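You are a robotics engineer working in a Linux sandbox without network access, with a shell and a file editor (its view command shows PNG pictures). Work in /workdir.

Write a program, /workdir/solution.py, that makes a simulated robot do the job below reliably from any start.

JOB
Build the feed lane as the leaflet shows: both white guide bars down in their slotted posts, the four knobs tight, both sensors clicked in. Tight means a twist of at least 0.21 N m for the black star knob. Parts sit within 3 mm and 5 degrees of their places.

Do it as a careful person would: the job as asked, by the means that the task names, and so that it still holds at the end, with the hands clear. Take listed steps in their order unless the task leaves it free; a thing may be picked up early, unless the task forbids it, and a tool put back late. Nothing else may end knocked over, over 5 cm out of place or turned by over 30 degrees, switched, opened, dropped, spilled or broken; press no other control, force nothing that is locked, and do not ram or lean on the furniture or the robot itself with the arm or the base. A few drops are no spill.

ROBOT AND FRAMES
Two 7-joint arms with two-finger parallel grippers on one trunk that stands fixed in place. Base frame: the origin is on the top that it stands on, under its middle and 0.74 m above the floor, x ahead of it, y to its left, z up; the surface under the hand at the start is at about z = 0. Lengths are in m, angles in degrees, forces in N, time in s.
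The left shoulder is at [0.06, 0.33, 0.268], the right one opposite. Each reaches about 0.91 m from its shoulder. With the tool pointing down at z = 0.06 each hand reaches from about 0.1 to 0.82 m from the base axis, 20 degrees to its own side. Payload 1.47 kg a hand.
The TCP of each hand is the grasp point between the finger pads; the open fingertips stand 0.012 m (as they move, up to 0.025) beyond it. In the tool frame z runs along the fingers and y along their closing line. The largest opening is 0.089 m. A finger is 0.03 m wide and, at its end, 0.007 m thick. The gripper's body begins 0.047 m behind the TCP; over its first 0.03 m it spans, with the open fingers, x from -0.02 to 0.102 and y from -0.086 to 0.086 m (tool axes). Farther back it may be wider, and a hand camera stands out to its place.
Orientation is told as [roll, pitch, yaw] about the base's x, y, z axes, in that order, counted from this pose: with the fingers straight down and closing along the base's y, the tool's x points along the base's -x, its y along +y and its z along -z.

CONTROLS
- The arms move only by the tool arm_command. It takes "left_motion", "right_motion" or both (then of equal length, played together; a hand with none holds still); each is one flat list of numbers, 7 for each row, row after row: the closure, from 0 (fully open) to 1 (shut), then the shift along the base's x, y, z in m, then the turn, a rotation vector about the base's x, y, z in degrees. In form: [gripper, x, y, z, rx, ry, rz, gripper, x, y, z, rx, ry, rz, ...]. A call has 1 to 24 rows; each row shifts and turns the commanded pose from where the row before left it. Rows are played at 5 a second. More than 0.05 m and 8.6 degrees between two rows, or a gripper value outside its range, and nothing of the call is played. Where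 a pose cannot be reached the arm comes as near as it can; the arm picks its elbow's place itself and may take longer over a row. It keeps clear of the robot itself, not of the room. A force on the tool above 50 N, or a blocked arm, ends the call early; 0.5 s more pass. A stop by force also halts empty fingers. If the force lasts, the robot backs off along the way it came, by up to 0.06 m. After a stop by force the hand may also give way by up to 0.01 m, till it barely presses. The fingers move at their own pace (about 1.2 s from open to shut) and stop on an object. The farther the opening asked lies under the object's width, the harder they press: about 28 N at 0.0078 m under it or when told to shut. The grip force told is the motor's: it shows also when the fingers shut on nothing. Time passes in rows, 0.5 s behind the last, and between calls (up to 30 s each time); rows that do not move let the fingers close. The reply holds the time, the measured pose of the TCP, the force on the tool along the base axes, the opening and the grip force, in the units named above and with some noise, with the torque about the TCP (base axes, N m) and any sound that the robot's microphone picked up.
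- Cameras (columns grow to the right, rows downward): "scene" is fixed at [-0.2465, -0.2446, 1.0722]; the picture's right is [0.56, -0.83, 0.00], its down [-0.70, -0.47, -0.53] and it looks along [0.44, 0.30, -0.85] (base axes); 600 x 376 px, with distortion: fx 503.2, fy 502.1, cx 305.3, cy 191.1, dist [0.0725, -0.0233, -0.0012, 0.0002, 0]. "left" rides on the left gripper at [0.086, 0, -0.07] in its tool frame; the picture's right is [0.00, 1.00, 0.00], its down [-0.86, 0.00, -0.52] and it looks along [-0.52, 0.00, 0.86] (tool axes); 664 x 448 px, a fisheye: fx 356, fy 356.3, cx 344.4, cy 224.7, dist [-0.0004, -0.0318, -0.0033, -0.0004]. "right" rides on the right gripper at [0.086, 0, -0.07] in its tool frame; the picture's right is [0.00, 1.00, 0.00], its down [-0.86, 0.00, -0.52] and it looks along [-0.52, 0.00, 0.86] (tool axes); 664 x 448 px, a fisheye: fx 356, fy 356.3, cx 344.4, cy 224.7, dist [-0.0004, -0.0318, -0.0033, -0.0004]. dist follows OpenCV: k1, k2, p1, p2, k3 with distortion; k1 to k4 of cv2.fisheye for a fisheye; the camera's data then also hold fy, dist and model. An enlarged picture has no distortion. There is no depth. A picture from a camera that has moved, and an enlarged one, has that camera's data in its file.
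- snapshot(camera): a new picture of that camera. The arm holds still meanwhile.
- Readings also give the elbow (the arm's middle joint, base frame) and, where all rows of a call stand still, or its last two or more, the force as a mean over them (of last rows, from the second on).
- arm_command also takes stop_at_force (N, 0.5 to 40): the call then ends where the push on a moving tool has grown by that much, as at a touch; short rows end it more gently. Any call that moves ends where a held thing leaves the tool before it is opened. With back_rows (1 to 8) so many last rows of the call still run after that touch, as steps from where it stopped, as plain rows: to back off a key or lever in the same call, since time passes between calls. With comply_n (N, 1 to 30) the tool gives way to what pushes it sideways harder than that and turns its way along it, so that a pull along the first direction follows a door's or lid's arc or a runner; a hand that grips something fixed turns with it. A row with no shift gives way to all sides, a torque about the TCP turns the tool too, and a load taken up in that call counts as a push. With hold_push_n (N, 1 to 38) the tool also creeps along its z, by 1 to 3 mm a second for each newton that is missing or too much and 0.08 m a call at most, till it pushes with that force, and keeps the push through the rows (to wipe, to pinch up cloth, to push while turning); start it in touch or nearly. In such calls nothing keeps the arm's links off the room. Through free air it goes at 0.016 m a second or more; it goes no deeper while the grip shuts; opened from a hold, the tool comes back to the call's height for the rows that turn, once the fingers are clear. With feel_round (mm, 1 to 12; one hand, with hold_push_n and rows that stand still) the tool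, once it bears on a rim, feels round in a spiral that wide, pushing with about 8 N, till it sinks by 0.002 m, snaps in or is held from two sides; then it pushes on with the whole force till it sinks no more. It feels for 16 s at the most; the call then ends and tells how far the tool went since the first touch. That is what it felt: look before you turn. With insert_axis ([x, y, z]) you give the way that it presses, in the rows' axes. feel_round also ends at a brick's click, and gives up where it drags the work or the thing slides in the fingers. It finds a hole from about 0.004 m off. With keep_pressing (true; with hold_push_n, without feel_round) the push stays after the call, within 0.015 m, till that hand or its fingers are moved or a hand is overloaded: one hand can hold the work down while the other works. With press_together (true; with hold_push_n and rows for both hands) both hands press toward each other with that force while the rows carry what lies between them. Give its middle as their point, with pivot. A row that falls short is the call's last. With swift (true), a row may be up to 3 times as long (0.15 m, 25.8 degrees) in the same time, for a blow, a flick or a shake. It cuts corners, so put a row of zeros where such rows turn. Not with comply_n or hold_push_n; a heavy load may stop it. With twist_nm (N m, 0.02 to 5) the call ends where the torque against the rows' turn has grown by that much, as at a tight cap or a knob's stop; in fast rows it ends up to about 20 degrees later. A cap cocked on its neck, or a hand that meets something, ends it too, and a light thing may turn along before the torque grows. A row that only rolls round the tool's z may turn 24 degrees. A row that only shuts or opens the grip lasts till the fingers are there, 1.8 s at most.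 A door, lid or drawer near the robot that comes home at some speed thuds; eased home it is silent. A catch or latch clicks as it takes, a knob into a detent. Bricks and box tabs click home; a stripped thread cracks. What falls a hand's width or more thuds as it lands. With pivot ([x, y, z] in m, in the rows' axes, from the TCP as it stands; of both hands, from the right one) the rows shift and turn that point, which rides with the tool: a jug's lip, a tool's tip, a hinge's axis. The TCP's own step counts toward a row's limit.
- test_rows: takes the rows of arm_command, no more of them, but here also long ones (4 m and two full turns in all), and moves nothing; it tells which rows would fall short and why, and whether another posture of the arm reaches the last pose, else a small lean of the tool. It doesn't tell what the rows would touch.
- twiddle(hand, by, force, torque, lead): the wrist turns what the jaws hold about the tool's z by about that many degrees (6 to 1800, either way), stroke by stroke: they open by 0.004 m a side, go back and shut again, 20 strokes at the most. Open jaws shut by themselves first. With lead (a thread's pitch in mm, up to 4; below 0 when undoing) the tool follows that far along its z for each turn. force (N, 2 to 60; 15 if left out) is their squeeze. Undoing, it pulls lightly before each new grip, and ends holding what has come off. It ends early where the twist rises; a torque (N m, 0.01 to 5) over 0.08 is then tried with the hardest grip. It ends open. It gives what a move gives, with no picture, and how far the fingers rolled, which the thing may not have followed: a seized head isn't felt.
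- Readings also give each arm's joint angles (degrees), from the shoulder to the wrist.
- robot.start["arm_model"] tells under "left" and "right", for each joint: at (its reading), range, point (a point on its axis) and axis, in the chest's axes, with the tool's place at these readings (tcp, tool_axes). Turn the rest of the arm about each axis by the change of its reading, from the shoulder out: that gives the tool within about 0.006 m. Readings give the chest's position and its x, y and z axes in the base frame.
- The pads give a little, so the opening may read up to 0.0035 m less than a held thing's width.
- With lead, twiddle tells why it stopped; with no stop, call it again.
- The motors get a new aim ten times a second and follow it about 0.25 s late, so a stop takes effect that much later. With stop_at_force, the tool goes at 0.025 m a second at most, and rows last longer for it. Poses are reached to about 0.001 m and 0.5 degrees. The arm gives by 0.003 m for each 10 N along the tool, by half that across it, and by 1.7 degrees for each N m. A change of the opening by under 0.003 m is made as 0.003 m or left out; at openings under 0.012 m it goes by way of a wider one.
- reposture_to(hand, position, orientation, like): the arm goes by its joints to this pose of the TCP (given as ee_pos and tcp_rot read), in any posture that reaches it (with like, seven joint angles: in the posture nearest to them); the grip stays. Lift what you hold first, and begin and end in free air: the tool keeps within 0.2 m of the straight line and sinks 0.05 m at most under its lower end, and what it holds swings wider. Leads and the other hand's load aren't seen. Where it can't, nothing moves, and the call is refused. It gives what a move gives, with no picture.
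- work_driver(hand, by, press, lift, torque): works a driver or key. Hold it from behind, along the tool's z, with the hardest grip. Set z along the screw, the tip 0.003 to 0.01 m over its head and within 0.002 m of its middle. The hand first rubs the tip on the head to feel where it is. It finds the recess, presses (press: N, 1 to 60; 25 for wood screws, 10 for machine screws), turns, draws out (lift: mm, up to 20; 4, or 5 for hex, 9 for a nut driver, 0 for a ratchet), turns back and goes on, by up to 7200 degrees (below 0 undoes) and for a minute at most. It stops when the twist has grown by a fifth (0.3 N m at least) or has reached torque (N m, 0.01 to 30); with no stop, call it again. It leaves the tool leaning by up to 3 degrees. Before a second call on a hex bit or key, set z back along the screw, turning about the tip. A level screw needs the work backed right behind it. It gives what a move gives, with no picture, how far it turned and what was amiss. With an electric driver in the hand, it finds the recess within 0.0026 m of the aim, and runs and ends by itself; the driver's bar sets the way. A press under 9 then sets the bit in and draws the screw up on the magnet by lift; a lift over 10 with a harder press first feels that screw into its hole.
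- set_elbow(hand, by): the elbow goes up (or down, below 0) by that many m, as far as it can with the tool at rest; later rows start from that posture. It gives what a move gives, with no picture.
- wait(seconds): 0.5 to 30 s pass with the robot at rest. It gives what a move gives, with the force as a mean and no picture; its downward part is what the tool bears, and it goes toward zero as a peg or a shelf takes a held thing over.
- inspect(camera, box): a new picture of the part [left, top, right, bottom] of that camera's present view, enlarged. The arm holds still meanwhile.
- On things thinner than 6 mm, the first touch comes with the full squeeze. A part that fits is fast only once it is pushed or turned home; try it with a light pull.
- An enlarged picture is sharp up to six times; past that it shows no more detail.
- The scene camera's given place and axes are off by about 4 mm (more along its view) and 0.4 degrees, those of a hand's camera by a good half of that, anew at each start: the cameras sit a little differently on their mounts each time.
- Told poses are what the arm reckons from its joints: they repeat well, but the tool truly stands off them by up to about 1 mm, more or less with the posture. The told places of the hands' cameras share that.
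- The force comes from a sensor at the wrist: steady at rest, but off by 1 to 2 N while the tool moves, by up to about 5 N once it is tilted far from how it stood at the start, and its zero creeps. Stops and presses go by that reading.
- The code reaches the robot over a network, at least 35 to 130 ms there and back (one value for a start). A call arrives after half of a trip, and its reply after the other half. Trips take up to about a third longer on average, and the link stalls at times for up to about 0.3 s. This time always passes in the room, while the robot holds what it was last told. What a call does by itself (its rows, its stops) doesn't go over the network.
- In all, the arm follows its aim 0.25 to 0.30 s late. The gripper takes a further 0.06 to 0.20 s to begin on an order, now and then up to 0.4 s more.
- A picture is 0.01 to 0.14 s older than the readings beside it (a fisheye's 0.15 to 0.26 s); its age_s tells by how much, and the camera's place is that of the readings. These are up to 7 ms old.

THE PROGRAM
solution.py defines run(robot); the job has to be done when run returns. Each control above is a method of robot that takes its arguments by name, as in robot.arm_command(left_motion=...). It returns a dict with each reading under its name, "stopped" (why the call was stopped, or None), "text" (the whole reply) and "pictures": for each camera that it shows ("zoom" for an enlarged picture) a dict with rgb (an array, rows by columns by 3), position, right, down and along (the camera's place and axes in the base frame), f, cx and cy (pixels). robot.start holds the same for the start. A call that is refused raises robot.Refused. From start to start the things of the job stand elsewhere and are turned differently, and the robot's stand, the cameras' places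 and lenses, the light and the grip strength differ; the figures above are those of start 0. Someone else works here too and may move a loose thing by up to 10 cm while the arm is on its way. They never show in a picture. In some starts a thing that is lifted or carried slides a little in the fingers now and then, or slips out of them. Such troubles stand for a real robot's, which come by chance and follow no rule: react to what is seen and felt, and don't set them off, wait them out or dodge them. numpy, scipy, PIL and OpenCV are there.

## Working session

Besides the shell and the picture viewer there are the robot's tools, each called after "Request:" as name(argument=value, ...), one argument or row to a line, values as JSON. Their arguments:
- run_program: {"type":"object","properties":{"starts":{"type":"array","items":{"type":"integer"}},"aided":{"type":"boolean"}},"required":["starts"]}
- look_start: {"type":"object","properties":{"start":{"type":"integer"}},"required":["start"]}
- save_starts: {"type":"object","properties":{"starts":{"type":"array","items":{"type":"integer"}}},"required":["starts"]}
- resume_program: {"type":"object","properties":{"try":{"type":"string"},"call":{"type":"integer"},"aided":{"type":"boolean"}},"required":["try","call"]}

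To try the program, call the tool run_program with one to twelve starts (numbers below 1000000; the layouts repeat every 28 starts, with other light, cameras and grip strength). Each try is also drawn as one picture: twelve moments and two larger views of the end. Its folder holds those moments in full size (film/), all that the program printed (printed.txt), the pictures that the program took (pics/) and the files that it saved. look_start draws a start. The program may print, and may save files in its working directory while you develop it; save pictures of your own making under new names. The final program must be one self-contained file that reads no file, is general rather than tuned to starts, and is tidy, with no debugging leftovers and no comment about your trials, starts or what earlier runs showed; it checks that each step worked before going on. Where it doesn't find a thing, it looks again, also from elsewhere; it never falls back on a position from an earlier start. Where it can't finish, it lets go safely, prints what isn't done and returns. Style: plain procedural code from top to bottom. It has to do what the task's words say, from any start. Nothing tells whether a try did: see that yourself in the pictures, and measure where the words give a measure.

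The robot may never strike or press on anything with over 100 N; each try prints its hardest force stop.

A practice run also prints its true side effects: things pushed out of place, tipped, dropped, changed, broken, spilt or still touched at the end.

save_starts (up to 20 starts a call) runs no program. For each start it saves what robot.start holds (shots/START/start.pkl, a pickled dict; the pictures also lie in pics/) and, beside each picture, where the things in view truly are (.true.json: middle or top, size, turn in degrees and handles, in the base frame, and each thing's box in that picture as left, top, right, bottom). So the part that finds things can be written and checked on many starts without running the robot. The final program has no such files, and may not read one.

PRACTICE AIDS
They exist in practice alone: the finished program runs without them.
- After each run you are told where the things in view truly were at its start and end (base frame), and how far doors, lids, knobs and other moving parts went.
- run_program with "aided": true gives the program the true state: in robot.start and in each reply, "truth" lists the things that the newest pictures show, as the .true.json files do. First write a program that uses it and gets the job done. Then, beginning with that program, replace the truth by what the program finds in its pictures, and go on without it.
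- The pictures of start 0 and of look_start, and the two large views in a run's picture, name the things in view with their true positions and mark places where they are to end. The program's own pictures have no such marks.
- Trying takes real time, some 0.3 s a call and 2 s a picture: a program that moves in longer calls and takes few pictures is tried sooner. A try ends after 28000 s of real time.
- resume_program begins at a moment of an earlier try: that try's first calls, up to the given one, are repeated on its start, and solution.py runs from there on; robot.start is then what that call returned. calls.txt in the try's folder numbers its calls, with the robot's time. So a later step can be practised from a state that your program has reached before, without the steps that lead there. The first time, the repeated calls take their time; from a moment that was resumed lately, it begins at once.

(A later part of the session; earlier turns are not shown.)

```bash
cd /workdir; cat src/b_arm.py src/c_move.py src/z_tmp.py
```

```text
# ------------------------------------------------------------------ the robot's shape

# Capsules (link, end, end, radius) with all joints at zero; x, inward, z from the shoulder.
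ARM_CAPSULES = [
    (0, (0, 0, -0.22), (0, 0, 0), 0.047),
    (2, (0, 0.03, 0), (0, 0.076, 0), 0.048),
    (2, (0, 0.076, 0), (0, 0.076, 0.105), 0.048),
    (2, (0, 0.076, 0.105), (0, 0, 0.11), 0.047),
    (2, (0, 0, 0.11), (0, 0, 0.19), 0.046),
    (3, (0, 0, 0.19), (0.025, 0.028, 0.27), 0.045),
    (3, (0.0525, 0.028, 0.293), (0.0525, -0.03, 0.293), 0.044),
    (4, (0.0525, -0.075, 0.293), (-0.025, -0.072, 0.375), 0.042),
    (4, (-0.025, -0.072, 0.375), (-0.025, 0, 0.38), 0.042),
    (4, (-0.025, 0, 0.38), (-0.025, 0, 0.48), 0.041),
    (5, (-0.025, 0, 0.48), (-0.025, -0.06, 0.56), 0.034),
    (5, (-0.025, -0.06, 0.59), (-0.025, -0.055, 0.6355), 0.036),
    (6, (-0.025, 0, 0.6355), (-0.101, 0, 0.66), 0.041),
    (6, (-0.101, 0, 0.645), (-0.101, 0, 0.725), 0.040)]
# The camera mast between the arms, in the base frame.
MAST_CAPSULES = [((0, 0, 0), (0, 0, 0.02), 0.056), ((0, 0, 0.05), (0, 0, 0.08), 0.04),
                 ((-0.085, 0, 0.105), (0.055, 0, 0.105), 0.033), ((0, 0, 0.12), (-0.16, 0, 0.73), 0.022),
                 ((-0.16, 0, 0.73), (-0.16, 0, 0.85), 0.022), ((-0.13, -0.04, 0.84), (-0.13, 0.04, 0.84), 0.055)]
# The gripper's housing and camera as spheres (x, y, z, radius) in the tool frame.
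HOUSING = np.array([(0, 0, -0.128, 0.041), (0, 0.016, -0.097, 0.035), (0, -0.016, -0.097, 0.035),
                    (0, -0.033, -0.067, 0.023), (0, -0.011, -0.067, 0.023), (0, 0.011, -0.067, 0.023),
                    (0, 0.033, -0.067, 0.023), (-0.045, 0, -0.105, 0.025), (0.06, 0, -0.105, 0.013),
                    (0.089, 0, -0.077, 0.021)])
FULL_GAP = 0.0888
PAIRS_APART = {0: 4, 2: 5, 3: 6, 4: 7}      # link: the first later link that can meet it


def beads(a, b, radius):
    points = np.linspace(a, b, int(np.ceil(norm(np.subtract(a, b)) / (0.8 * radius))) + 1)
    return np.c_[points, np.full(len(points), radius)]


def tip_reach(gap):
    """How far the fingertips stand beyond the TCP; the fingers swing on 55 mm links."""
    return np.sqrt(0.055 ** 2 - (gap / 2 - 0.009) ** 2) - 0.0302


def finger_spheres(gap):
    tip = tip_reach(gap)
    rows = [(x, r, back, r) for back, r, xs in ((0.0035, 0.0035, (-0.012, -0.004, 0.004, 0.012)),
                                                (0.010, 0.005, (-0.011, 0, 0.011)),
                                                (0.019, 0.007, (-0.009, 0, 0.009)),
                                                (0.031, 0.0095, (-0.007, 0.007)),
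                                                (0.045, 0.013, (-0.004, 0.004))) for x in xs]
    rows += [(0, 0.024, 0.062, 0.016), (0, 0.024, 0.083, 0.016)]
    return np.array([(x, side * (gap / 2 + out), tip - back, r) for x, out, back, r in rows for side in (-1, 1)])


def build_arm(hand):
    """Joint axes, tool and body spheres of one arm, with all joints turned back to zero."""
    told = cell.robot.start["arm_model"][hand]
    chest = np.array(cell.robot.start["chest position"])
    T, points, axes = np.eye(4), [], []
    for point, axis, angle in zip(told["point"] + chest, unit(np.array(told["axis"])), told["at"]):
        points.append(carry(T, point))
        axes.append(T[:3, :3] @ axis)
        T = T @ pose(point, -angle * axis) @ pose(-point)
    tool = pose(told["tcp"] + chest)
    tool[:3, :3] = Rotation.from_matrix(np.array(told["tool_axes"]).T).as_matrix()
    mirror = np.array([1, -np.sign(points[0][1]), 1])
    groups = [(link, beads(points[0] + mirror * a, points[0] + mirror * b, r)) for link, a, b, r in ARM_CAPSULES]
    return SimpleNamespace(points=np.array(points), axes=np.array(axes), tool=T @ tool,
                           limits=np.array(told["range"], float), spheres=np.vstack([s for _, s in groups]),
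                           links=np.concatenate([[link] * len(s) for link, s in groups]))


def link_poses(hand, Q):
    """How each link has moved from its zero place, for postures Q (n x 7, degrees)."""
    arm, a = cell.arms[hand], np.radians(Q)[..., None, None]
    K = np.cross(np.eye(3), arm.axes[:, None])
    steps = np.tile(np.eye(4), (len(Q), 8, 1, 1))
    R = np.eye(3) + np.sin(a) * K + (1 - np.cos(a)) * (K @ K)
    steps[:, 1:, :3, :3] = R
    steps[:, 1:, :3, 3] = arm.points - (R @ arm.points[..., None])[..., 0]
    for k in range(2, 8):
        steps[:, k] = steps[:, k - 1] @ steps[:, k]
    return steps


def tool_poses(hand, Q):
    return link_poses(hand, np.atleast_2d(Q))[:, 7] @ cell.arms[hand].tool


def step_toward(hand, Q, T, damping):
    """One least-norm step of postures Q toward tool pose T, and the error before it."""
    arm, links = cell.arms[hand], link_poses(hand, Q)
    tool = links[:, 7] @ arm.tool
    axes = (links[:, :7, :3, :3] @ arm.axes[..., None])[..., 0]
    points = (links[:, :7, :3, :3] @ arm.points[..., None])[..., 0] + links[:, :7, :3, 3]
    J = np.concatenate([np.cross(axes, tool[:, None, :3, 3] - points), 0.3 * axes], axis=2)
    error = np.c_[T[:3, 3] - tool[:, :3, 3],
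                  0.3 * Rotation.from_matrix(T[:3, :3] @ tool[:, :3, :3].transpose(0, 2, 1)).as_rotvec()]
    pull = np.linalg.solve(J.transpose(0, 2, 1) @ J + damping ** 2 * np.eye(6), error[..., None])
    step = np.degrees((J @ pull)[..., 0])
    return step / np.maximum(1, np.abs(step).max(axis=1, keepdims=True) / 25), norm(error, axis=1)


def postures_for(hand, T, count):
    """Postures that reach tool pose T: from the present one and from scattered ones."""
    arm = cell.arms[hand]
    low, high = arm.limits[:, 0] + 5, arm.limits[:, 1] - 5
    reach = T[:3, 3] - arm.points[0]
    facing = np.degrees(np.arctan2(reach[1], reach[0])) * arm.axes[0, 2]
    Q = np.array([facing, -10, 0, 115, 0, 70, 0]) + cell.rng.normal(size=(count, 7)) * (35, 30, 35, 25, 25, 25, 90)
    Q[count // 2:] = cell.rng.uniform((-175, -100, -175, 60, -175, -60, -175), (175, 60, 175, 175, 175, 120, 175),
                                      (count - count // 2, 7))
    Q[0] = joints(hand)
    for damping in [0.05] * 16 + [0.01] * 14:
        step, error = step_toward(hand, Q, T, damping)
        Q += step
        Q[:, ::2] = (Q[:, ::2] + 180) % 360 - 180
        Q[:, 1::2] = np.clip(Q[:, 1::2], low[1::2], high[1::2])
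    return Q[(error < 5e-4) & (Q >= low).all(axis=1) & (Q <= high).all(axis=1) & (Q[:, 3] > 30)]


def follow(hand, Q, poses):
    """The postures that the arm takes along straight moves through the poses (steps x n x 7),
    and for which of the starting postures Q that goes smoothly."""
    limits = cell.arms[hand].limits
    way, smooth = [Q], np.ones(len(Q), bool)
    for A, B in zip(poses, poses[1:]):
        for T in between(A, B, 0.012, 6):
            before = Q
            for _ in range(2):
                step, error = step_toward(hand, Q, T, 0.004)
                Q = Q + step
            smooth &= (error < 0.002) & (np.abs(Q - before).max(axis=1) < 14) & (Q[:, 3] > 29)
            smooth &= ((Q > limits[:, 0] + 3) & (Q < limits[:, 1] - 3)).all(axis=1)
            way.append(Q)
    return np.array(way), smooth


def hand_spheres(gap, load=None):
    """The gripper, and what it holds, as spheres in the tool frame."""
    return np.vstack([HOUSING, finger_spheres(gap)] + ([] if load is None else [load]))


def body_spheres(hand, Q, gripper):
    """Middles (n x spheres x 3), radii and link numbers of the whole arm in postures Q."""
    arm, links = cell.arms[hand], link_poses(hand, Q)
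    local = np.vstack([arm.spheres[:, :3], carry(arm.tool, gripper[:, :3])])
    owner = np.r_[arm.links, np.full(len(gripper), 7)]
    middles = np.empty((len(Q), len(local), 3))
    for k in np.unique(owner):
        middles[:, owner == k] = local[owner == k] @ links[:, k, :3, :3].transpose(0, 2, 1) + links[:, k, None, :3, 3]
    return middles, np.r_[arm.spheres[:, 3], gripper[:, 3]], owner


def present_spheres(hand):
    middles, radii, owner = body_spheres(hand, joints(hand)[None], present_gripper(hand))
    return np.c_[middles[0], radii], owner


def sphere_gap(A, ra, B, rb):
    squared = (A ** 2).sum(-1)[..., :, None] + (B ** 2).sum(-1)[..., None, :] - 2 * A @ np.swapaxes(B, -1, -2)
    return (np.sqrt(np.maximum(squared, 0)) - ra[:, None] - rb).min(axis=(-1, -2))


def box_gaps(points, boxes):
    """Signed distance from each point to the nearest of the boxes, each a (pose, half sizes)."""
    gaps = np.full(points.shape[:-1], 1.0)
    for T, half in boxes:
        near = np.abs(points[..., 2] - T[2, 3]) < np.abs(T[2, :3]) @ half + 0.12
        if near.any():
            d = np.abs((points[near] - T[:3, 3]) @ T[:3, :3]) - half
            gaps[near] = np.minimum(gaps[near], norm(np.maximum(d, 0), axis=-1) + np.minimum(d.max(axis=-1), 0))
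    return gaps


def room_gaps(points, boxes):
    """Distance to the walls, the bench top and the boxes."""
    return np.minimum.reduce([cell.wall_x - points[..., 0], points[..., 1] - cell.wall_y, points[..., 2],
                              box_gaps(points, boxes)])


def clearances(hand, Q, gripper, boxes, others):
    """Room to spare in postures Q: of the links and of the hand to the surroundings, and of both
    to the robot itself. `others` are the spheres of the mast and the other arm."""
    middles, radii, owner = body_spheres(hand, Q, gripper)
    free = room_gaps(middles, boxes) - radii
    moving = owner > 0
    own = [sphere_gap(middles[:, moving], radii[moving], others[:, :3], others[:, 3])]
    for link, later in PAIRS_APART.items():
        own.append(sphere_gap(middles[:, owner == link], radii[owner == link],
                              middles[:, owner >= later], radii[owner >= later]))
    return free[:, moving & (owner < 7)].min(axis=1), free[:, owner == 7].min(axis=1), np.min(own, axis=0)


# ------------------------------------------------------------------ moving

LINK_ROOM, SELF_ROOM, TRAVEL_ROOM = 0.018, 0.014, 0.02
PARKINGS = np.array([(0, -20, 0, 105, 0, 95, 0), (-45, -20, 0, 105, 0, 95, 0), (-85, -20, 0, 105, 0, 95, 0),
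                     (0, -25, 0, 60, 0, 100, 0), (20, -20, -20, 40, 0, 60, 0), (60, -18, -60, 35, 0, 30, 0),
                     (90, -40, 0, 45, 0, 45, 0), (100, 15, 70, 40, 0, 45, 0), (160, 25, 0, 50, 0, 60, 0)], float)


class Trouble(Exception):
    """A step did not go as planned."""


def other(hand):
    return HANDS[hand == "left"]


def joints(hand):
    return np.array(cell.reply[hand + "_joint angles"], float)


def tcp(hand):
    T = pose(cell.reply[hand + "_ee_pos"])
    T[:3, :3] = Rotation.from_euler("xyz", cell.reply[hand + "_tcp_rot"], degrees=True).as_matrix() @ DOWN[:3, :3]
    return T


def finger_gap(hand):
    return cell.reply[hand + "_finger_gap"]


def force(hand):
    return np.array(cell.reply.get(hand + "_mean force", cell.reply[hand + "_wrist_force"]), float)


def call(control, **arguments):
    """Runs a control that gives readings, and tells why it was stopped, if it was."""
    try:
        cell.reply = getattr(cell.robot, control)(**arguments)
    except cell.robot.Refused as refusal:
        raise Trouble(f"{control} was refused: {refusal}") from None
    return cell.reply["stopped"]


def rows_through(hand, poses, step, angle):
    rows, A = [], tcp(hand)
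    for B in poses:
        for T in between(A, B, step, angle):
            rows.append([cell.closure[hand], *(T[:3, 3] - A[:3, 3]), *turn_between(A, T)])
            A = T
    return rows


def play(hand, rows, **options):
    """Plays rows, and tells why they were stopped, if they were."""
    for first in range(0, len(rows), 24):
        stopped = call("arm_command", **{hand + "_motion": np.ravel(rows[first:first + 24]).tolist()}, **options)
        if stopped:
            return stopped
    return None


def still(hand, count=1):
    return [[cell.closure[hand], 0, 0, 0, 0, 0, 0]] * count


def glide(hand, *poses, step=0.03):
    """Straight moves through free air."""
    stopped = play(hand, rows_through(hand, poses, step, 8) + still(hand))
    if stopped or apart(tcp(hand), poses[-1])[0] > 0.006:
        raise Trouble(stopped or "the arm fell short of its aim")


def settle(hand, T):
    """A short move to T, corrected until the tool is there."""
    for _ in range(3):
        glide(hand, T, step=0.015)
        distance, angle = apart(tcp(hand), T)
        if distance < 0.0003 and angle < 0.2:
            break


def set_gap(hand, gap):
    cell.closure[hand] = float(np.clip(1 - gap / FULL_GAP, 0, 1))
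    play(hand, still(hand))


def other_spheres(hand, movable=False):
    """The mast and the other arm; of an arm that may yet make way, only its column."""
    spheres, owner = present_spheres(other(hand))
    return np.vstack([cell.mast, spheres[owner == 0] if movable else spheres])


def plan_moves(hand, poses, gripper, boxes, near=None, hand_room=0.002, count=48):
    """Postures for straight moves through the poses (steps x 7), clear of everything, or None."""
    middles = np.array([carry(T, gripper[:, :3]) for T in poses])
    wrists = [carry(T, (0, 0, -0.247)) - cell.arms[hand].points[0] for T in poses]
    if (room_gaps(middles, boxes) - gripper[:, 3]).min() < hand_room or norm(wrists, axis=1).max() > 0.725:
        return None
    Q = postures_for(hand, poses[0], count)
    others = other_spheres(hand, movable=True)
    if len(Q):
        links, _, own = clearances(hand, Q, gripper, boxes, others)
        Q = Q[(links > LINK_ROOM) & (own > SELF_ROOM)]
    if not len(Q):
        return None
    ways, smooth = follow(hand, Q, poses)
    ways = ways[:, smooth].transpose(1, 0, 2)
    if not len(ways):
        return None
    links, grip, own = (c.reshape(len(ways), -1).min(axis=1)
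                        for c in clearances(hand, ways.reshape(-1, 7), gripper, boxes, others))
    travel = np.abs(ways[:, 0] - (joints(hand) if near is None else near)) @ (1, 1, 1, 1, 1.5, 1, 0.3)
    limits = cell.arms[hand].limits
    spare = np.minimum(ways - limits[:, 0], limits[:, 1] - ways).min(axis=(1, 2))
    cost = (travel / 100 + np.abs(ways[:, 0, [2, 4]]).sum(axis=1) / 150 - 40 * np.minimum(links, 0.06)
            - 80 * np.minimum(own, 0.04) - np.minimum(spare, 15) / 10)
    cost[(links < LINK_ROOM) | (own < SELF_ROOM) | (grip < hand_room)] = np.inf
    return ways[np.argmin(cost)] if np.isfinite(cost.min()) else None


def joint_line(a, b):
    return np.linspace(a, b, int(np.abs((b - a) * (1, 1, 1, 1, 0.7, 0.7, 0.5)).max() / 2.5) + 2)


def plan_travel(hand, goal):
    """A clear way by the joints to posture `goal`: straight, else by two trees that grow together."""
    start, gripper, boxes, others = joints(hand), present_gripper(hand), obstacles(), other_spheres(hand)
    ends = np.array([start, goal])
    at_ends = np.array(clearances(hand, ends, gripper, boxes, others)) - 0.003
    wanted = np.array([[LINK_ROOM + 0.008], [TRAVEL_ROOM], [SELF_ROOM + 0.006]])
    slant = np.degrees(np.arccos(np.clip(-tool_poses(hand, ends)[:, 2, 2], -1, 1))).max()
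    most_slant = slant + 50 if cell.held[hand] else 181

    def clear(Q):
        from_ends = np.abs(Q[:, None] - ends).max(axis=2)
        needed = np.minimum(wanted, (at_ends[:, None] + 0.001 * from_ends).min(axis=2))
        upright = -tool_poses(hand, Q)[:, 2, 2] > np.cos(np.radians(min(most_slant, 180))) - 1e-6
        return (np.array(clearances(hand, Q, gripper, boxes, others)) >= needed).all(axis=0) & upright

    def grow(tree, target):
        nearest = min(range(len(tree)), key=lambda k: norm((tree[k][0] - target)[:6]))
        line = joint_line(tree[nearest][0], target)
        good = int(np.cumprod(clear(line)).sum())
        if good == len(line) or good > 4:
            tree.append((line[-1] if good == len(line) else line[good - 3], nearest))
        return good == len(line)

    def branch(tree):
        k, way = len(tree) - 1, []
        while k is not None:
            way.append(tree[k][0])
            k = tree[k][1]
        return way

    trees, limits = ([(start, None)], [(goal, None)]), cell.arms[hand].limits
    if clear(joint_line(start, goal)).all():
        return [goal]
    for attempt in range(700):
        a, b = trees[attempt % 2], trees[1 - attempt % 2]
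        sample = start + cell.rng.uniform() * (goal - start) + cell.rng.normal(size=7) * min(12 + attempt / 3, 70)
        size = len(a)
        grow(a, np.clip(sample, np.maximum(limits[:, 0] + 6, (-180, -180, -180, 32, -180, -180, -180)), limits[:, 1] - 6))
        if len(a) > size and grow(b, a[-1][0]):
            way = branch(trees[0])[::-1] + branch(trees[1])[1:]
            break
    else:
        raise Trouble("no clear way for the arm")
    for _ in range(2):
        points = np.vstack([way[0]] + [np.linspace(p, q, 5)[1:] for p, q in zip(way, way[1:])])
        k, way = 0, [points[0]]
        while k < len(points) - 1:
            k = next(j for j in range(len(points) - 1, k, -1)
                     if j == k + 1 or clear(joint_line(points[k], points[j])).all())
            way.append(points[k])
        way.reverse()
    return way[1:]


def reposture(hand, posture):
    T = tool_poses(hand, posture)[0]
    angles = Rotation.from_matrix(T[:3, :3] @ DOWN[:3, :3].T).as_euler("xyz", degrees=True)
    stopped = call("reposture_to", hand=hand, position=T[:3, 3].tolist(), orientation=angles.tolist(),
                   like=posture.tolist())
    if stopped:
        raise Trouble(stopped)


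def travel(hand, goal):
    """Takes the arm to a posture in legs short enough for it to keep to the planned way."""
    for _ in range(4):
        for corner in plan_travel(hand, goal):
            start = joints(hand)
            legs = int(np.abs((corner - start) * (1, 1, 1, 1, 0.7, 0.7, 0.35)).max() / 50) + 1
            strayed = False
            for posture in np.linspace(start, corner, legs + 1)[1:]:
                reposture(hand, posture)
                strayed = posture_error(hand, posture) > 0.03
                if strayed:
                    break
            if strayed:
                break
        if posture_error(hand, goal) < 0.012:
            return
    if posture_error(hand, goal) > 0.05:
        raise Trouble("the arm did not take the planned posture")


def posture_error(hand, posture):
    """How far any part of the arm is from where that posture would have it."""
    middles = body_spheres(hand, np.array([joints(hand), posture]), HOUSING)[0]
    return norm(middles[0] - middles[1], axis=1).max()


def make_way(hand, way):
    """Parks the other arm if it stands near the postures that this one is about to take."""
    idle, gripper = other(hand), present_gripper(hand)
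    middles, radii, owner = body_spheres(hand, np.vstack([joint_line(joints(hand), way[0])[::3], way[::2]]), gripper)
    swept, radii = middles[:, owner > 0].reshape(-1, 3), np.tile(radii[owner > 0], len(middles))
    Q = np.vstack([joints(idle), PARKINGS])
    Q[:, 6] = Q[0, 6]
    parked, sizes, owner = body_spheres(idle, Q, present_gripper(idle))
    room = np.array([sphere_gap(p[owner > 0], sizes[owner > 0], swept, radii) for p in parked])
    cost = np.abs(Q - Q[0]).sum(axis=1) / 200 - 100 * np.minimum(room, 0.06)
    cost[1:][np.min(clearances(idle, Q[1:], present_gripper(idle), obstacles(), other_spheres(idle)), axis=0) < 0.025] = np.inf
    if np.argmin(cost) > 0:
        travel(idle, Q[np.argmin(cost)])


def go_to(hand, way):
    """Brings the arm to the first posture of planned moves."""
    make_way(hand, way)
    travel(hand, way[0])


def present_gripper(hand):
    return hand_spheres(finger_gap(hand))
def obstacles():
    return cell.fixed
def setup(robot):
    cell.robot, cell.reply, cell.rng = robot, robot.start, np.random.default_rng(0)
    cell.arms = {hand: build_arm(hand) for hand in HANDS}
    cell.mast = np.vstack([beads(*c) for c in MAST_CAPSULES])
    cell.closure = {hand: 0.0 for hand in HANDS}
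    cell.held = {hand: None for hand in HANDS}
    cell.wall_x, cell.wall_y = 0.69, -0.5
    cell.fixed=[]
```

```bash
cd /workdir; cat dev.py mont.py truths.py offl.py; ls runs runs/005_start0 runs/005_start0/pics shots shots/0 shots/0/pics
```

```text
import numpy as np, cv2, json, pickle, glob, os
def load(path):
    pic=json.load(open(path[:-4]+'.json'))
    for k in ('position','right','down','along','dist'):
        if k in pic: pic[k]=np.array(pic[k],float)
    pic['rgb']=cv2.imread(path)[:,:,::-1].copy()
    return pic
def proj(pic,P):
    P=np.asarray(P,float)-pic['position']
    x,y,z=P@pic['right'],P@pic['down'],P@pic['along']
    if pic.get('model')=='fisheye':
        r=np.hypot(x,y)+1e-12; t=np.arctan2(r,z); k=pic['dist']
        s=t*(1+k[0]*t**2+k[1]*t**4+k[2]*t**6+k[3]*t**8)/r
        s=np.where(t>1.25,1e5,s)
        return np.stack([pic['cx']+pic['f']*x*s,pic['cy']+pic['fy']*y*s],-1)
    z=np.where(z<1e-3,1e-3,z)
    x,y=x/z,y/z
    if pic.get('model')=='radial':
        k=pic['dist']; r2=np.minimum(x*x+y*y,1.0); s=1+k[0]*r2+k[1]*r2*r2+k[4]*r2**3
        x,y=x*s+2*k[2]*x*y+k[3]*(r2+2*x*x),y*s+k[2]*(r2+2*y*y)+2*k[3]*x*y
    return np.stack([pic['cx']+pic['f']*x,pic['cy']+pic.get('fy',pic['f'])*y],-1)
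def ray(pic,uv):
    uv=np.asarray(uv,float)
    x=(uv[...,0]-pic['cx'])/pic['f']; y=(uv[...,1]-pic['cy'])/pic.get('fy',pic['f'])
    if pic.get('model')=='fisheye':
        k=pic['dist']; d=np.hypot(x,y)+1e-12; t=d.copy()
        for _ in range(12): t=d/(1+k[0]*t**2+k[1]*t**4+k[2]*t**6+k[3]*t**8)
        v=np.stack([x/d*np.sin(t),y/d*np.sin(t),np.cos(t)],-1)
    elif pic.get('model')=='radial':
        k=pic['dist']; x0,y0=x,y
        for _ in range(10):
            r2=x*x+y*y; s=1+k[0]*r2+k[1]*r2*r2; x,y=x0/s,y0/s
        v=np.stack([x,y,np.ones_like(x)],-1)
    else: v=np.stack([x,y,np.ones_like(x)],-1)
    v=v@np.array([pic['right'],pic['down'],pic['along']])
    return v/np.linalg.norm(v,axis=-1,keepdims=True)
def onz(pic,uv,z):
    v=ray(pic,uv); return pic['position']+v*((z-pic['position'][2])/v[...,2])[...,None]
def ortho(pic,z,x0,x1,y0,y1,res):
    xs=np.arange(x1,x0,-res); ys=np.arange(y1,y0,-res)
    X,Y=np.meshgrid(xs,ys,indexing='ij')
    uv=proj(pic,np.stack([X,Y,np.full_like(X,z)],-1)).astype(np.float32)
    return cv2.remap(pic['rgb'],np.clip(uv[...,0],-9,5000),np.clip(uv[...,1],-9,5000),cv2.INTER_LINEAR)
def grid(im,x0,x1,y0,y1,res,step=0.1):
    im=im.copy()
    for x in np.arange(np.ceil(x0/step)*step,x1,step):
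        r=int(round((x1-x)/res)); cv2.line(im,(0,r),(im.shape[1],r),(255,255,0),1); cv2.putText(im,f'{x:.2f}',(2,r-2),0,0.35,(255,255,0))
    for y in np.arange(np.ceil(y0/step)*step,y1,step):
        c=int(round((y1-y)/res)); cv2.line(im,(c,0),(c,im.shape[0]),(255,255,0),1); cv2.putText(im,f'{y:.2f}',(c+2,10),0,0.35,(255,255,0))
    return im
def save(name,rgb): cv2.imwrite('/workdir/pics/'+name,np.ascontiguousarray(rgb[:,:,::-1]))
import sys, cv2, numpy as np
def mont(files,out,cols=3,size=None,label=True):
    ims=[]
    for f in files:
        im=cv2.imread(f) if isinstance(f,str) else f
        if size: 
            s=size/max(im.shape[:2]); im=cv2.resize(im,None,fx=s,fy=s,interpolation=cv2.INTER_AREA if s<1 else cv2.INTER_CUBIC)
        if label and isinstance(f,str): cv2.putText(im,'/'.join(f.split('/')[-3::2])[:-4],(4,14),0,0.45,(0,255,255),1)
        ims.append(im)
    H=max(i.shape[0] for i in ims); W=max(i.shape[1] for i in ims)
    rows=(len(ims)+cols-1)//cols
    M=np.zeros((rows*H,cols*W,3),np.uint8)
    for k,im in enumerate(ims): M[k//cols*H:k//cols*H+im.shape[0],k%cols*W:k%cols*W+im.shape[1]]=im
    cv2.imwrite(out,M)
if __name__=='__main__':
    mont(sys.argv[4:],sys.argv[1],int(sys.argv[2]),int(sys.argv[3]) or None)
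import json, pickle, numpy as np
def things(s):
    out={}
    for c in ('scene','left','right'):
        try: d=json.load(open(f'/workdir/shots/{s}/pics/000_{c}.true.json'))
        except Exception: continue
        for t in d['things']:
            out[(t['name'],tuple(t['centre']))]=t
    return sorted(out.values(), key=lambda t:t['name'])
if __name__=='__main__':
    for s in range(14):
        d=pickle.load(open(f'/workdir/shots/{s}/start.pkl','rb'))
        print('---',s,'L',d['left_ee_pos'],d['left_tcp_rot'],'R',d['right_ee_pos'],d['right_tcp_rot'], 'sh', d['arm_model']['left']['point'][0], d['chest position'], 'f',d['pictures']['left']['f'],d['pictures']['right']['f'],d['pictures']['left']['rgb'].shape)
        cur=None; line=''
        for t in things(s):
            if t['name']!=cur:
                line+=f"\n  {t['name'].split()[-1]} {t['size'] if s<2 else ''}:"; cur=t['name']
            line+=f" ({t['centre'][0]:.2f},{t['centre'][1]:.2f},{t['centre'][2]:.3f},{t['yaw']:.0f}{'' if t['tilt']==0 else ',T'+str(t['tilt'])})"
        print(line[1:])
import pickle, types, numpy as np, importlib
import lib
from lib import *
class Ref(Exception): pass
def fake(s):
    st=pickle.load(open(f'/workdir/shots/{s}/start.pkl','rb')); r=types.SimpleNamespace(start=st,Refused=Ref); lib.setup(r); return r
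np.set_printoptions(precision=3,suppress=True,linewidth=180)
runs:
002_start1
003_start0
004_start0
005_start0
006_start0
007_start4
008_start4
009_start4
010_start4
011_start4

runs/005_start0:
calls.txt
film
film.png
pics
printed.txt
solution.py

runs/005_start0/pics:
000_left.json
000_left.png
000_right.json
000_right.png
000_scene.json
000_scene.png
002_right.json
002_right.png
003_zoom.json
003_zoom.png
004_zoom.json
004_zoom.png
005_zoom.json
005_zoom.png
006_zoom.json
006_zoom.png
009_right.json
009_right.png
010_zoom.json
010_zoom.png
011_zoom.json
011_zoom.png
012_zoom.json
012_zoom.png
015_right.json
015_right.png
016_zoom.json
016_zoom.png
017_zoom.json
017_zoom.png
018_zoom.json
018_zoom.png
019_zoom.json
019_zoom.png
020_zoom.json
020_zoom.png
022_right.json
022_right.png
023_zoom.json
023_zoom.png
027_right.json
027_right.png
029_right.json
029_right.png
031_right.json
031_right.png
034_right.json
034_right.png
036_right.json
036_right.png

shots:
0
1
10
11
12
13
2
3
4
5
6
7
8
9

shots/0:
pics
start.pkl

shots/0/pics:
000_left.json
000_left.png
000_left.true.json
000_right.json
000_right.png
000_right.true.json
000_scene.json
000_scene.png
000_scene.true.json
```

```bash
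cd /workdir; python3 truths.py; cat shots/0/pics/000_scene.true.json | head -c 1500; cat runs/005_start0/calls.txt | head -50
```

```text
--- 0 L [0.0678, 0.73, 0.3181] [-0.1, 0.1, 0.0] R [0.319, 0.0354, 0.3861] [0.0, -0.1, 0.0] sh [0.06, 0.33, 0.0] [0.0002, 0.0001, 0.2679] f 356.0 356.0 (448, 664, 3)
  knob [0.032, 0.028, 0.024]: (0.01,0.47,0.012,2) (0.22,0.59,0.012,-120) (0.09,0.03,0.012,155)
  bridge [0.044, 0.14, 0.012]: (0.43,0.61,0.006,104) (0.49,-0.20,0.006,174)
  strip [0.24, 0.018, 0.016]: (0.37,0.18,0.008,-90) (0.42,0.21,0.008,-85)
  sensor [0.026, 0.026, 0.054]: (0.10,-0.12,0.013,-19,T91) (0.37,-0.18,0.013,-68,T91)
  block [0.022, 0.054, 0.055]: (0.29,0.52,0.028,156)
  post [0.04, 0.034, 0.105]: (0.11,0.49,0.052,-124) (0.40,0.53,0.052,-27) (0.26,-0.29,0.052,-108) (0.12,0.10,0.052,-118)
  bar [0.3, 0.022, 0.099]: (0.23,0.43,0.050,2) (0.27,-0.05,0.050,-8)
--- 1 L [0.3916, -0.0117, 0.3883] [0.0, 0.0, 0.0] R [0.1866, -0.7096, 0.3884] [0.0, 0.1, 0.2] sh [0.06, 0.33, 0.0] [-0.0001, -0.0001, 0.268] f 356.0 356.0 (448, 664, 3)
  knob [0.032, 0.028, 0.024]: (0.10,-0.03,0.012,-161) (0.19,0.21,0.012,-68) (0.17,-0.46,0.012,167)
  bridge [0.044, 0.14, 0.012]: (0.39,0.20,0.006,83) (0.51,-0.48,0.006,121)
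  strip [0.24, 0.018, 0.016]: (0.40,-0.15,0.008,-96) (0.48,-0.06,0.008,-97)
  sensor [0.026, 0.026, 0.054]: (0.28,-0.59,0.013,108,T91) (0.47,-0.31,0.032,87)
  block [0.022, 0.054, 0.055]: (0.44,0.28,0.028,-83)
  post [0.04, 0.034, 0.105]: (0.12,0.23,0.052,-6) (0.49,0.34,0.052,127) (0.03,-0.45,0.052,-156) (0.30,-0.51,0.052,-23)
  bar [0.3, 0.022, 0.099]: (0.37,0.13,0.050,8) (0.43,-0.39,0.050,0)
--- 2 L [0.4631, -0.0124, 0.3649] [0.0, 0.0, 0.1] R [0.0683, -0.7305, 0.3312] [0.0, 0.0, 0.0] sh [0.06, 0.33, 0.0] [-0.0, 0.0001, 0.2679] f 356.0 356.0 (448, 664, 3)
  knob : (0.34,0.32,0.012,-142) (0.44,0.11,0.012,149) (0.22,-0.57,0.012,23)
  bridge : (0.42,0.23,0.006,102) (0.37,-0.55,0.006,87)
  strip : (0.35,-0.14,0.008,-87) (0.40,-0.14,0.008,-92)
  sensor : (0.28,-0.41,0.013,174,T91) (0.36,-0.63,0.013,95,T91)
  block : (0.15,0.12,0.028,-128)
  post : (0.28,0.14,0.052,166) (0.51,0.09,0.052,-76) (0.13,-0.53,0.052,18) (0.50,-0.54,0.052,41)
  bar : (0.26,0.03,0.050,-6) (0.31,-0.46,0.050,0)
--- 3 L [0.3507, 0.1743, 0.3466] [0.0, 0.0, 0.0] R [0.3832, -0.081, 0.3278] [0.0, 0.0, 0.0] sh [0.06, 0.33, 0.0] [-0.0001, 0.0001, 0.268] f 356.0 356.0 (448, 664, 3)
  knob : (0.26,0.56,0.012,93) (0.21,0.70,0.012,-167) (0.20,-0.23,0.012,-121)
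  bridge : (0.46,0.50,0.006,-110) (0.42,-0.12,0.006,-78)
  strip : (0.35,0.19,0.008,-97) (0.41,0.28,0.008,-86)
  sensor : (0.42,0.07,0.013,-12,T91) (0.33,-0.28,0.013,136,T91)
  block : (0.13,0.55,0.028,153)
  post : (0.08,0.16,0.052,-78) (0.28,0.50,0.052,-123) (0.21,-0.14,0.052,55) (0.08,-0.12,0.052,96)
  bar : (0.23,0.42,0.050,-2) (0.40,-0.05,0.050,1)
--- 4 L [0.3168, -0.0504, 0.4] [0.0, -0.1, 0.0] R [0.0695, -0.7301, 0.372] [-0.1, 0.0, 0.2] sh [0.06, 0.33, 0.0] [-0.0001, -0.0001, 0.2681] f 356.0 356.0 (448, 664, 3)
  knob : (0.38,0.07,0.012,115) (0.38,0.20,0.012,-121) (0.22,-0.71,0.012,2)
  bridge : (0.14,-0.01,0.006,-25) (0.37,-0.61,0.006,-43)
  strip : (0.41,-0.19,0.008,-90) (0.45,-0.18,0.008,-89)
  sensor : (0.56,-0.69,0.013,-27,T91) (0.56,-0.54,0.013,-47,T91)
  block : (0.54,0.15,0.028,111)
  post : (0.14,0.22,0.052,-90) (0.51,0.21,0.052,-36) (0.08,-0.56,0.052,-174) (0.24,-0.62,0.052,-140)
  bar : (0.44,0.01,0.050,-2) (0.25,-0.48,0.050,2)
--- 5 L [0.3155, -0.0571, 0.3815] [0.0, 0.0, 0.1] R [0.4248, -0.4413, 0.4071] [0.1, 0.0, -0.1] sh [0.06, 0.33, 0.0] [0.0, -0.0001, 0.268] f 356.0 356.0 (448, 664, 3)
  knob : (0.39,0.22,0.012,109) (0.47,0.26,0.012,-96) (0.15,-0.22,0.012,-147)
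  bridge : (0.28,0.36,0.006,116) (0.38,-0.55,0.006,39)
  strip : (0.41,-0.15,0.008,-92) (0.47,-0.14,0.008,-83)
  sensor : (0.23,-0.48,0.013,-66,T91) (0.38,-0.31,0.027,46)
  block : (0.12,-0.11,0.028,-106)
  post : (0.25,0.18,0.052,-25) (0.42,0.04,0.052,-176) (0.01,-0.22,0.052,-36) (0.45,-0.69,0.052,-112)
  bar : (0.38,0.10,0.050,0) (0.38,-0.41,0.050,-1)
--- 6 L [0.4628, -0.0017, 0.355] [0.0, 0.0, 0.1] R [0.3365, -0.4892, 0.3546] [-0.1, 0.1, 0.2] sh [0.06, 0.33, 0.0] [-0.0001, -0.0001, 0.2678] f 356.0 356.0 (448, 664, 3)
  knob : (0.08,0.07,0.012,116) (0.42,0.27,0.012,54) (0.09,-0.67,0.012,177)
  bridge : (0.35,0.11,0.006,103) (0.14,-0.48,0.006,-11)
  strip : (0.39,-0.24,0.008,-91) (0.46,-0.24,0.008,-81)
  sensor : (0.34,-0.59,0.013,133,T91) (0.29,-0.68,0.013,-157,T91)
  block : (0.46,-0.06,0.028,48)
  post : (0.53,0.13,0.052,-47) (0.38,0.20,0.052,18) (0.42,-0.74,0.052,-133) (0.50,-0.60,0.052,105)
  bar : (0.37,0.02,0.050,3) (0.40,-0.52,0.050,-2)
--- 7 L [0.3165, -0.0466, 0.3896] [0.1, 0.1, 0.1] R [0.0688, -0.7301, 0.3886] [0.0, 0.0, 0.1] sh [0.06, 0.33, 0.0] [0.0001, -0.0, 0.2681] f 356.0 356.0 (448, 664, 3)
  knob : (0.23,0.17,0.012,36) (0.49,0.19,0.012,61) (0.44,-0.72,0.012,-104)
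  bridge : (0.44,0.11,0.006,-99) (0.42,-0.64,0.006,91)
  strip : (0.39,-0.23,0.008,-91) (0.47,-0.26,0.008,-89)
  sensor : (0.04,-0.44,0.013,113,T91) (0.19,-0.41,0.013,-147,T96)
  block : (0.27,0.05,0.028,-18)
  post : (0.14,0.09,0.052,-34) (0.25,0.23,0.052,-4) (0.27,-0.65,0.052,-96) (0.57,-0.62,0.052,173)
  bar : (0.33,-0.03,0.050,-8) (0.37,-0.54,0.050,-1)
--- 8 L [0.3837, -0.0766, 0.3162] [-0.1, 0.1, 0.0] R [0.1866, -0.7099, 0.3607] [0.0, 0.0, 0.0] sh [0.06, 0.33, 0.0] [0.0, 0.0, 0.2681] f 356.0 356.0 (448, 664, 3)
  knob : (0.53,0.11,0.012,-149) (0.14,-0.00,0.012,27) (0.19,-0.66,0.012,-139)
  bridge : (0.36,0.33,0.006,-74) (0.52,-0.53,0.006,-83)
  strip : (0.40,-0.17,0.008,-94) (0.46,-0.20,0.008,-85)
  sensor : (0.29,-0.52,0.013,-15,T91) (0.42,-0.72,0.013,-3,T91)
  block : (0.54,0.24,0.028,13)
  post : (0.37,0.17,0.052,142) (0.23,0.14,0.052,15) (0.31,-0.62,0.052,18) (0.64,-0.53,0.052,-23)
  bar : (0.37,0.05,0.050,-4) (0.36,-0.45,0.050,3)
--- 9 L [0.3618, 0.1484, 0.3261] [0.0, 0.0, 0.0] R [0.417, -0.2007, 0.3021] [-0.1, 0.0, 0.0] sh [0.06, 0.33, 0.0] [-0.0001, -0.0001, 0.2679] f 356.0 356.0 (448, 664, 3)
  knob : (0.44,0.43,0.012,-150) (0.25,0.35,0.012,164) (0.05,-0.16,0.012,123)
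  bridge : (0.11,0.46,0.006,-110) (0.28,-0.42,0.006,-152)
  strip : (0.41,0.03,0.008,-84) (0.46,0.05,0.008,-88)
  sensor : (0.05,-0.23,0.013,166,T91) (0.28,-0.30,0.013,-130,T91)
  block : (0.16,0.28,0.028,160)
  post : (0.52,0.54,0.052,2) (0.28,0.51,0.052,2) (0.39,-0.31,0.052,-32) (0.52,-0.36,0.052,-41)
  bar : (0.38,0.29,0.050,0) (0.44,-0.22,0.050,-1)
--- 10 L [0.3717, 0.1236, 0.3234] [0.1, 0.1, 0.0] R [0.3347, -0.2036, 0.3809] [0.0, 0.0, 0.0] sh [0.06, 0.33, 0.0] [-0.0001, 0.0001, 0.268] f 356.0 356.0 (448, 664, 3)
  knob : (0.22,0.51,0.012,16) (0.09,0.19,0.012,84) (0.31,-0.39,0.012,-35)
  bridge : (0.37,0.41,0.006,-67) (0.51,-0.34,0.006,108)
  strip : (0.40,0.12,0.008,-94) (0.48,0.04,0.008,-92)
  sensor : (0.23,-0.38,0.013,-128,T91) (0.08,-0.18,0.013,30,T91)
  block : (0.61,0.40,0.028,87)
  post : (0.38,0.53,0.052,-125) (0.23,0.41,0.052,94) (0.16,-0.10,0.052,-110) (0.32,-0.46,0.052,108)
  bar : (0.34,0.31,0.050,0) (0.35,-0.23,0.050,3)
--- 11 L [0.3188, -0.0274, 0.3728] [0.1, 0.0, 0.0] R [0.3251, -0.4226, 0.4013] [0.0, 0.0, 0.1] sh [0.06, 0.33, 0.0] [0.0002, -0.0001, 0.2679] f 356.0 356.0 (448, 664, 3)
  knob : (0.35,0.37,0.012,-150) (0.48,0.18,0.012,-5) (0.56,-0.45,0.012,113)
  bridge : (0.43,0.33,0.006,4) (0.43,-0.65,0.006,-96)
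  strip : (0.40,-0.13,0.008,-95) (0.47,-0.16,0.008,-80)
  sensor : (0.27,-0.46,0.013,-28,T91) (0.47,-0.32,0.032,96)
  block : (0.54,0.11,0.028,175)
  post : (0.07,0.17,0.052,-15) (0.33,0.18,0.052,75) (0.10,-0.51,0.052,44) (0.19,-0.51,0.052,-67)
  bar : (0.26,0.09,0.050,12) (0.31,-0.39,0.050,1)
--- 12 L [0.3888, -0.0448, 0.3031] [-0.1, 0.0, 0.0] R [0.4708, -0.4696, 0.3356] [0.0, -0.1, 0.1] sh [0.06, 0.33, 0.0] [0.0, -0.0, 0.268] f 356.0 356.0 (448, 664, 3)
  knob : (0.41,0.36,0.012,-29) (0.29,0.35,0.012,50) (0.18,-0.25,0.012,-94)
  bridge : (0.57,0.30,0.006,-4) (0.43,-0.38,0.006,-89)
  strip : (0.39,0.02,0.008,-91) (0.45,-0.05,0.008,-82)
  sensor : (0.41,-0.55,0.013,-47,T91) (0.28,-0.43,0.013,175,T91)
  block : (0.15,0.01,0.028,-95)
  post : (0.08,0.10,0.052,-166) (0.04,0.20,0.052,-50) (0.14,-0.09,0.052,-35) (0.06,-0.15,0.052,135)
  bar : (0.33,0.26,0.050,-16) (0.42,-0.31,0.050,-6)
--- 13 L [0.3888, -0.049, 0.3231] [0.0, 0.0, 0.0] R [0.1861, -0.7105, 0.3744] [-0.1, 0.0, 0.1] sh [0.06, 0.33, 0.0] [0.0, -0.0001, 0.268] f 356.0 356.0 (448, 664, 3)
  knob : (0.48,0.23,0.012,33) (0.22,0.20,0.012,107) (0.35,-0.45,0.012,44)
  bridge : (0.08,0.13,0.006,128) (0.44,-0.56,0.006,7)
  strip : (0.40,-0.11,0.008,-96) (0.46,-0.16,0.008,87)
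  sensor : (0.17,-0.32,0.013,136,T96) (0.37,-0.55,0.013,82,T91)
  block : (0.54,0.15,0.028,119)
  post : (0.28,0.28,0.052,118) (0.17,-0.01,0.052,12) (0.25,-0.48,0.052,53) (0.17,-0.15,0.052,-104)
  bar : (0.31,0.08,0.050,-4) (0.28,-0.40,0.050,3)
{"time_s": 0.0, "things": [{"name": "green slide strip", "centre": [0.367, 0.18, 0.008], "size": [0.24, 0.018, 0.016], "yaw": -90.0, "tilt": 0, "foot_top_z": [0.0, 0.016], "box": [259, 142, 341, 192]}, {"name": "white guide bar", "centre": [0.233, 0.433, 0.05], "size": [0.3, 0.022, 0.099], "yaw": 2.0, "tilt": 0, "foot_top_z": [0.0, 0.099], "box": [172, 96, 227, 177]}, {"name": "blue bridge", "centre": [0.428, 0.612, 0.006], "size": [0.044, 0.14, 0.012], "yaw": 104.0, "tilt": 0, "foot_top_z": [0.0, 0.012], "box": [177, 64, 204, 90]}, {"name": "green slide strip", "centre": [0.417, 0.207, 0.008], "size": [0.24, 0.018, 0.016], "yaw": -85.0, "tilt": 0, "foot_top_z": [0.0, 0.016], "box": [261, 127, 343, 170]}, {"name": "white guide bar", "centre": [0.269, -0.054, 0.05], "size": [0.3, 0.022, 0.099], "yaw": -8.0, "tilt": 0, "foot_top_z": [0.0, 0.099], "box": [313, 177, 405, 287]}, {"name": "blue bridge", "centre": [0.494, -0.204, 0.006], "size": [0.044, 0.14, 0.012], "yaw": 174.0, "tilt": 0, "foot_top_z": [0.0, 0.012], "box": [428, 180, 489, 225]}, {"name": "slotted post", "centre": [0.112, 0.492, 0.052], "size": [0.04, 0.034, 0.105], "yaw": -124.0, "tilt": 0, "foot_top_z": [0.0, 0.105]}, {"name": "slotted post", "centre": [0.395, 0.532, 0.052], "size": [0.04, 0.034, 0.105], "yaw": -27.0, "tilt": 0, "foot_top_z": [0.0, 0.105], "box": [184, 70, 209, 109]}, {"name": "slotted post", "centre": [0.264, -0.287, 0.052], "size": [0.04, 0.034, 0.105], "yaw": -108.0, "tilt": 0, "foot_top_z": 1 2.6 s arm_command
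2 2.7 s snapshot
3 2.7 s inspect
4 2.8 s inspect
5 2.8 s inspect
6 2.9 s inspect
7 5.3 s arm_command
8 5.4 s snapshot
9 5.4 s inspect
10 5.5 s inspect
11 5.5 s inspect
12 8.0 s arm_command
13 9.0 s arm_command
14 9.0 s snapshot
15 9.1 s inspect
16 9.2 s inspect
17 9.2 s inspect
18 9.3 s inspect
19 9.3 s inspect
20 10.2 s arm_command
21 10.3 s snapshot
22 10.3 s inspect
23 11.2 s arm_command
24 12.0 s arm_command
25 12.0 s snapshot
26 13.2 s arm_command
27 13.3 s snapshot
28 14.5 s arm_command
29 14.6 s snapshot
30 15.8 s arm_command
31 15.8 s snapshot
32 17.0 s arm_command
33 17.1 s snapshot
```

View /workdir/start0/pics/000_scene.png

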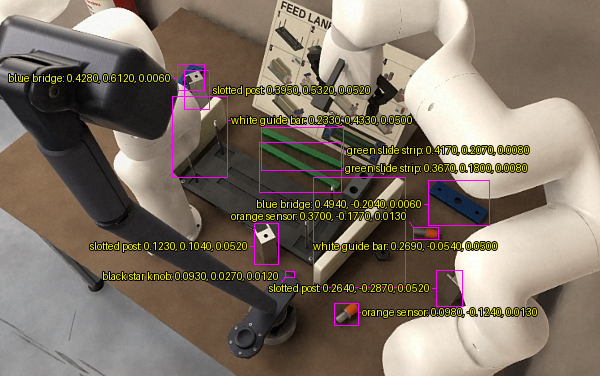

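```bash
cd /workdir; P=runs/005_start0/pics; python3 mont.py pics/m1.png 3 0 $P/002_right.png $P/009_right.png $P/015_right.png $P/022_right.png $P/027_right.png $P/029_right.png; python3 mont.py pics/m2.png 3 0 $P/010_zoom.png $P/011_zoom.png $P/012_zoom.png $P/016_zoom.png $P/017_zoom.png $P/018_zoom.png;  python3 mont.py pics/m3.png 3 0 $P/003_zoom.png $P/004_zoom.png $P/005_zoom.png $P/006_zoom.png $P/019_zoom.png $P/020_zoom.png
```

```text
(no output)
```

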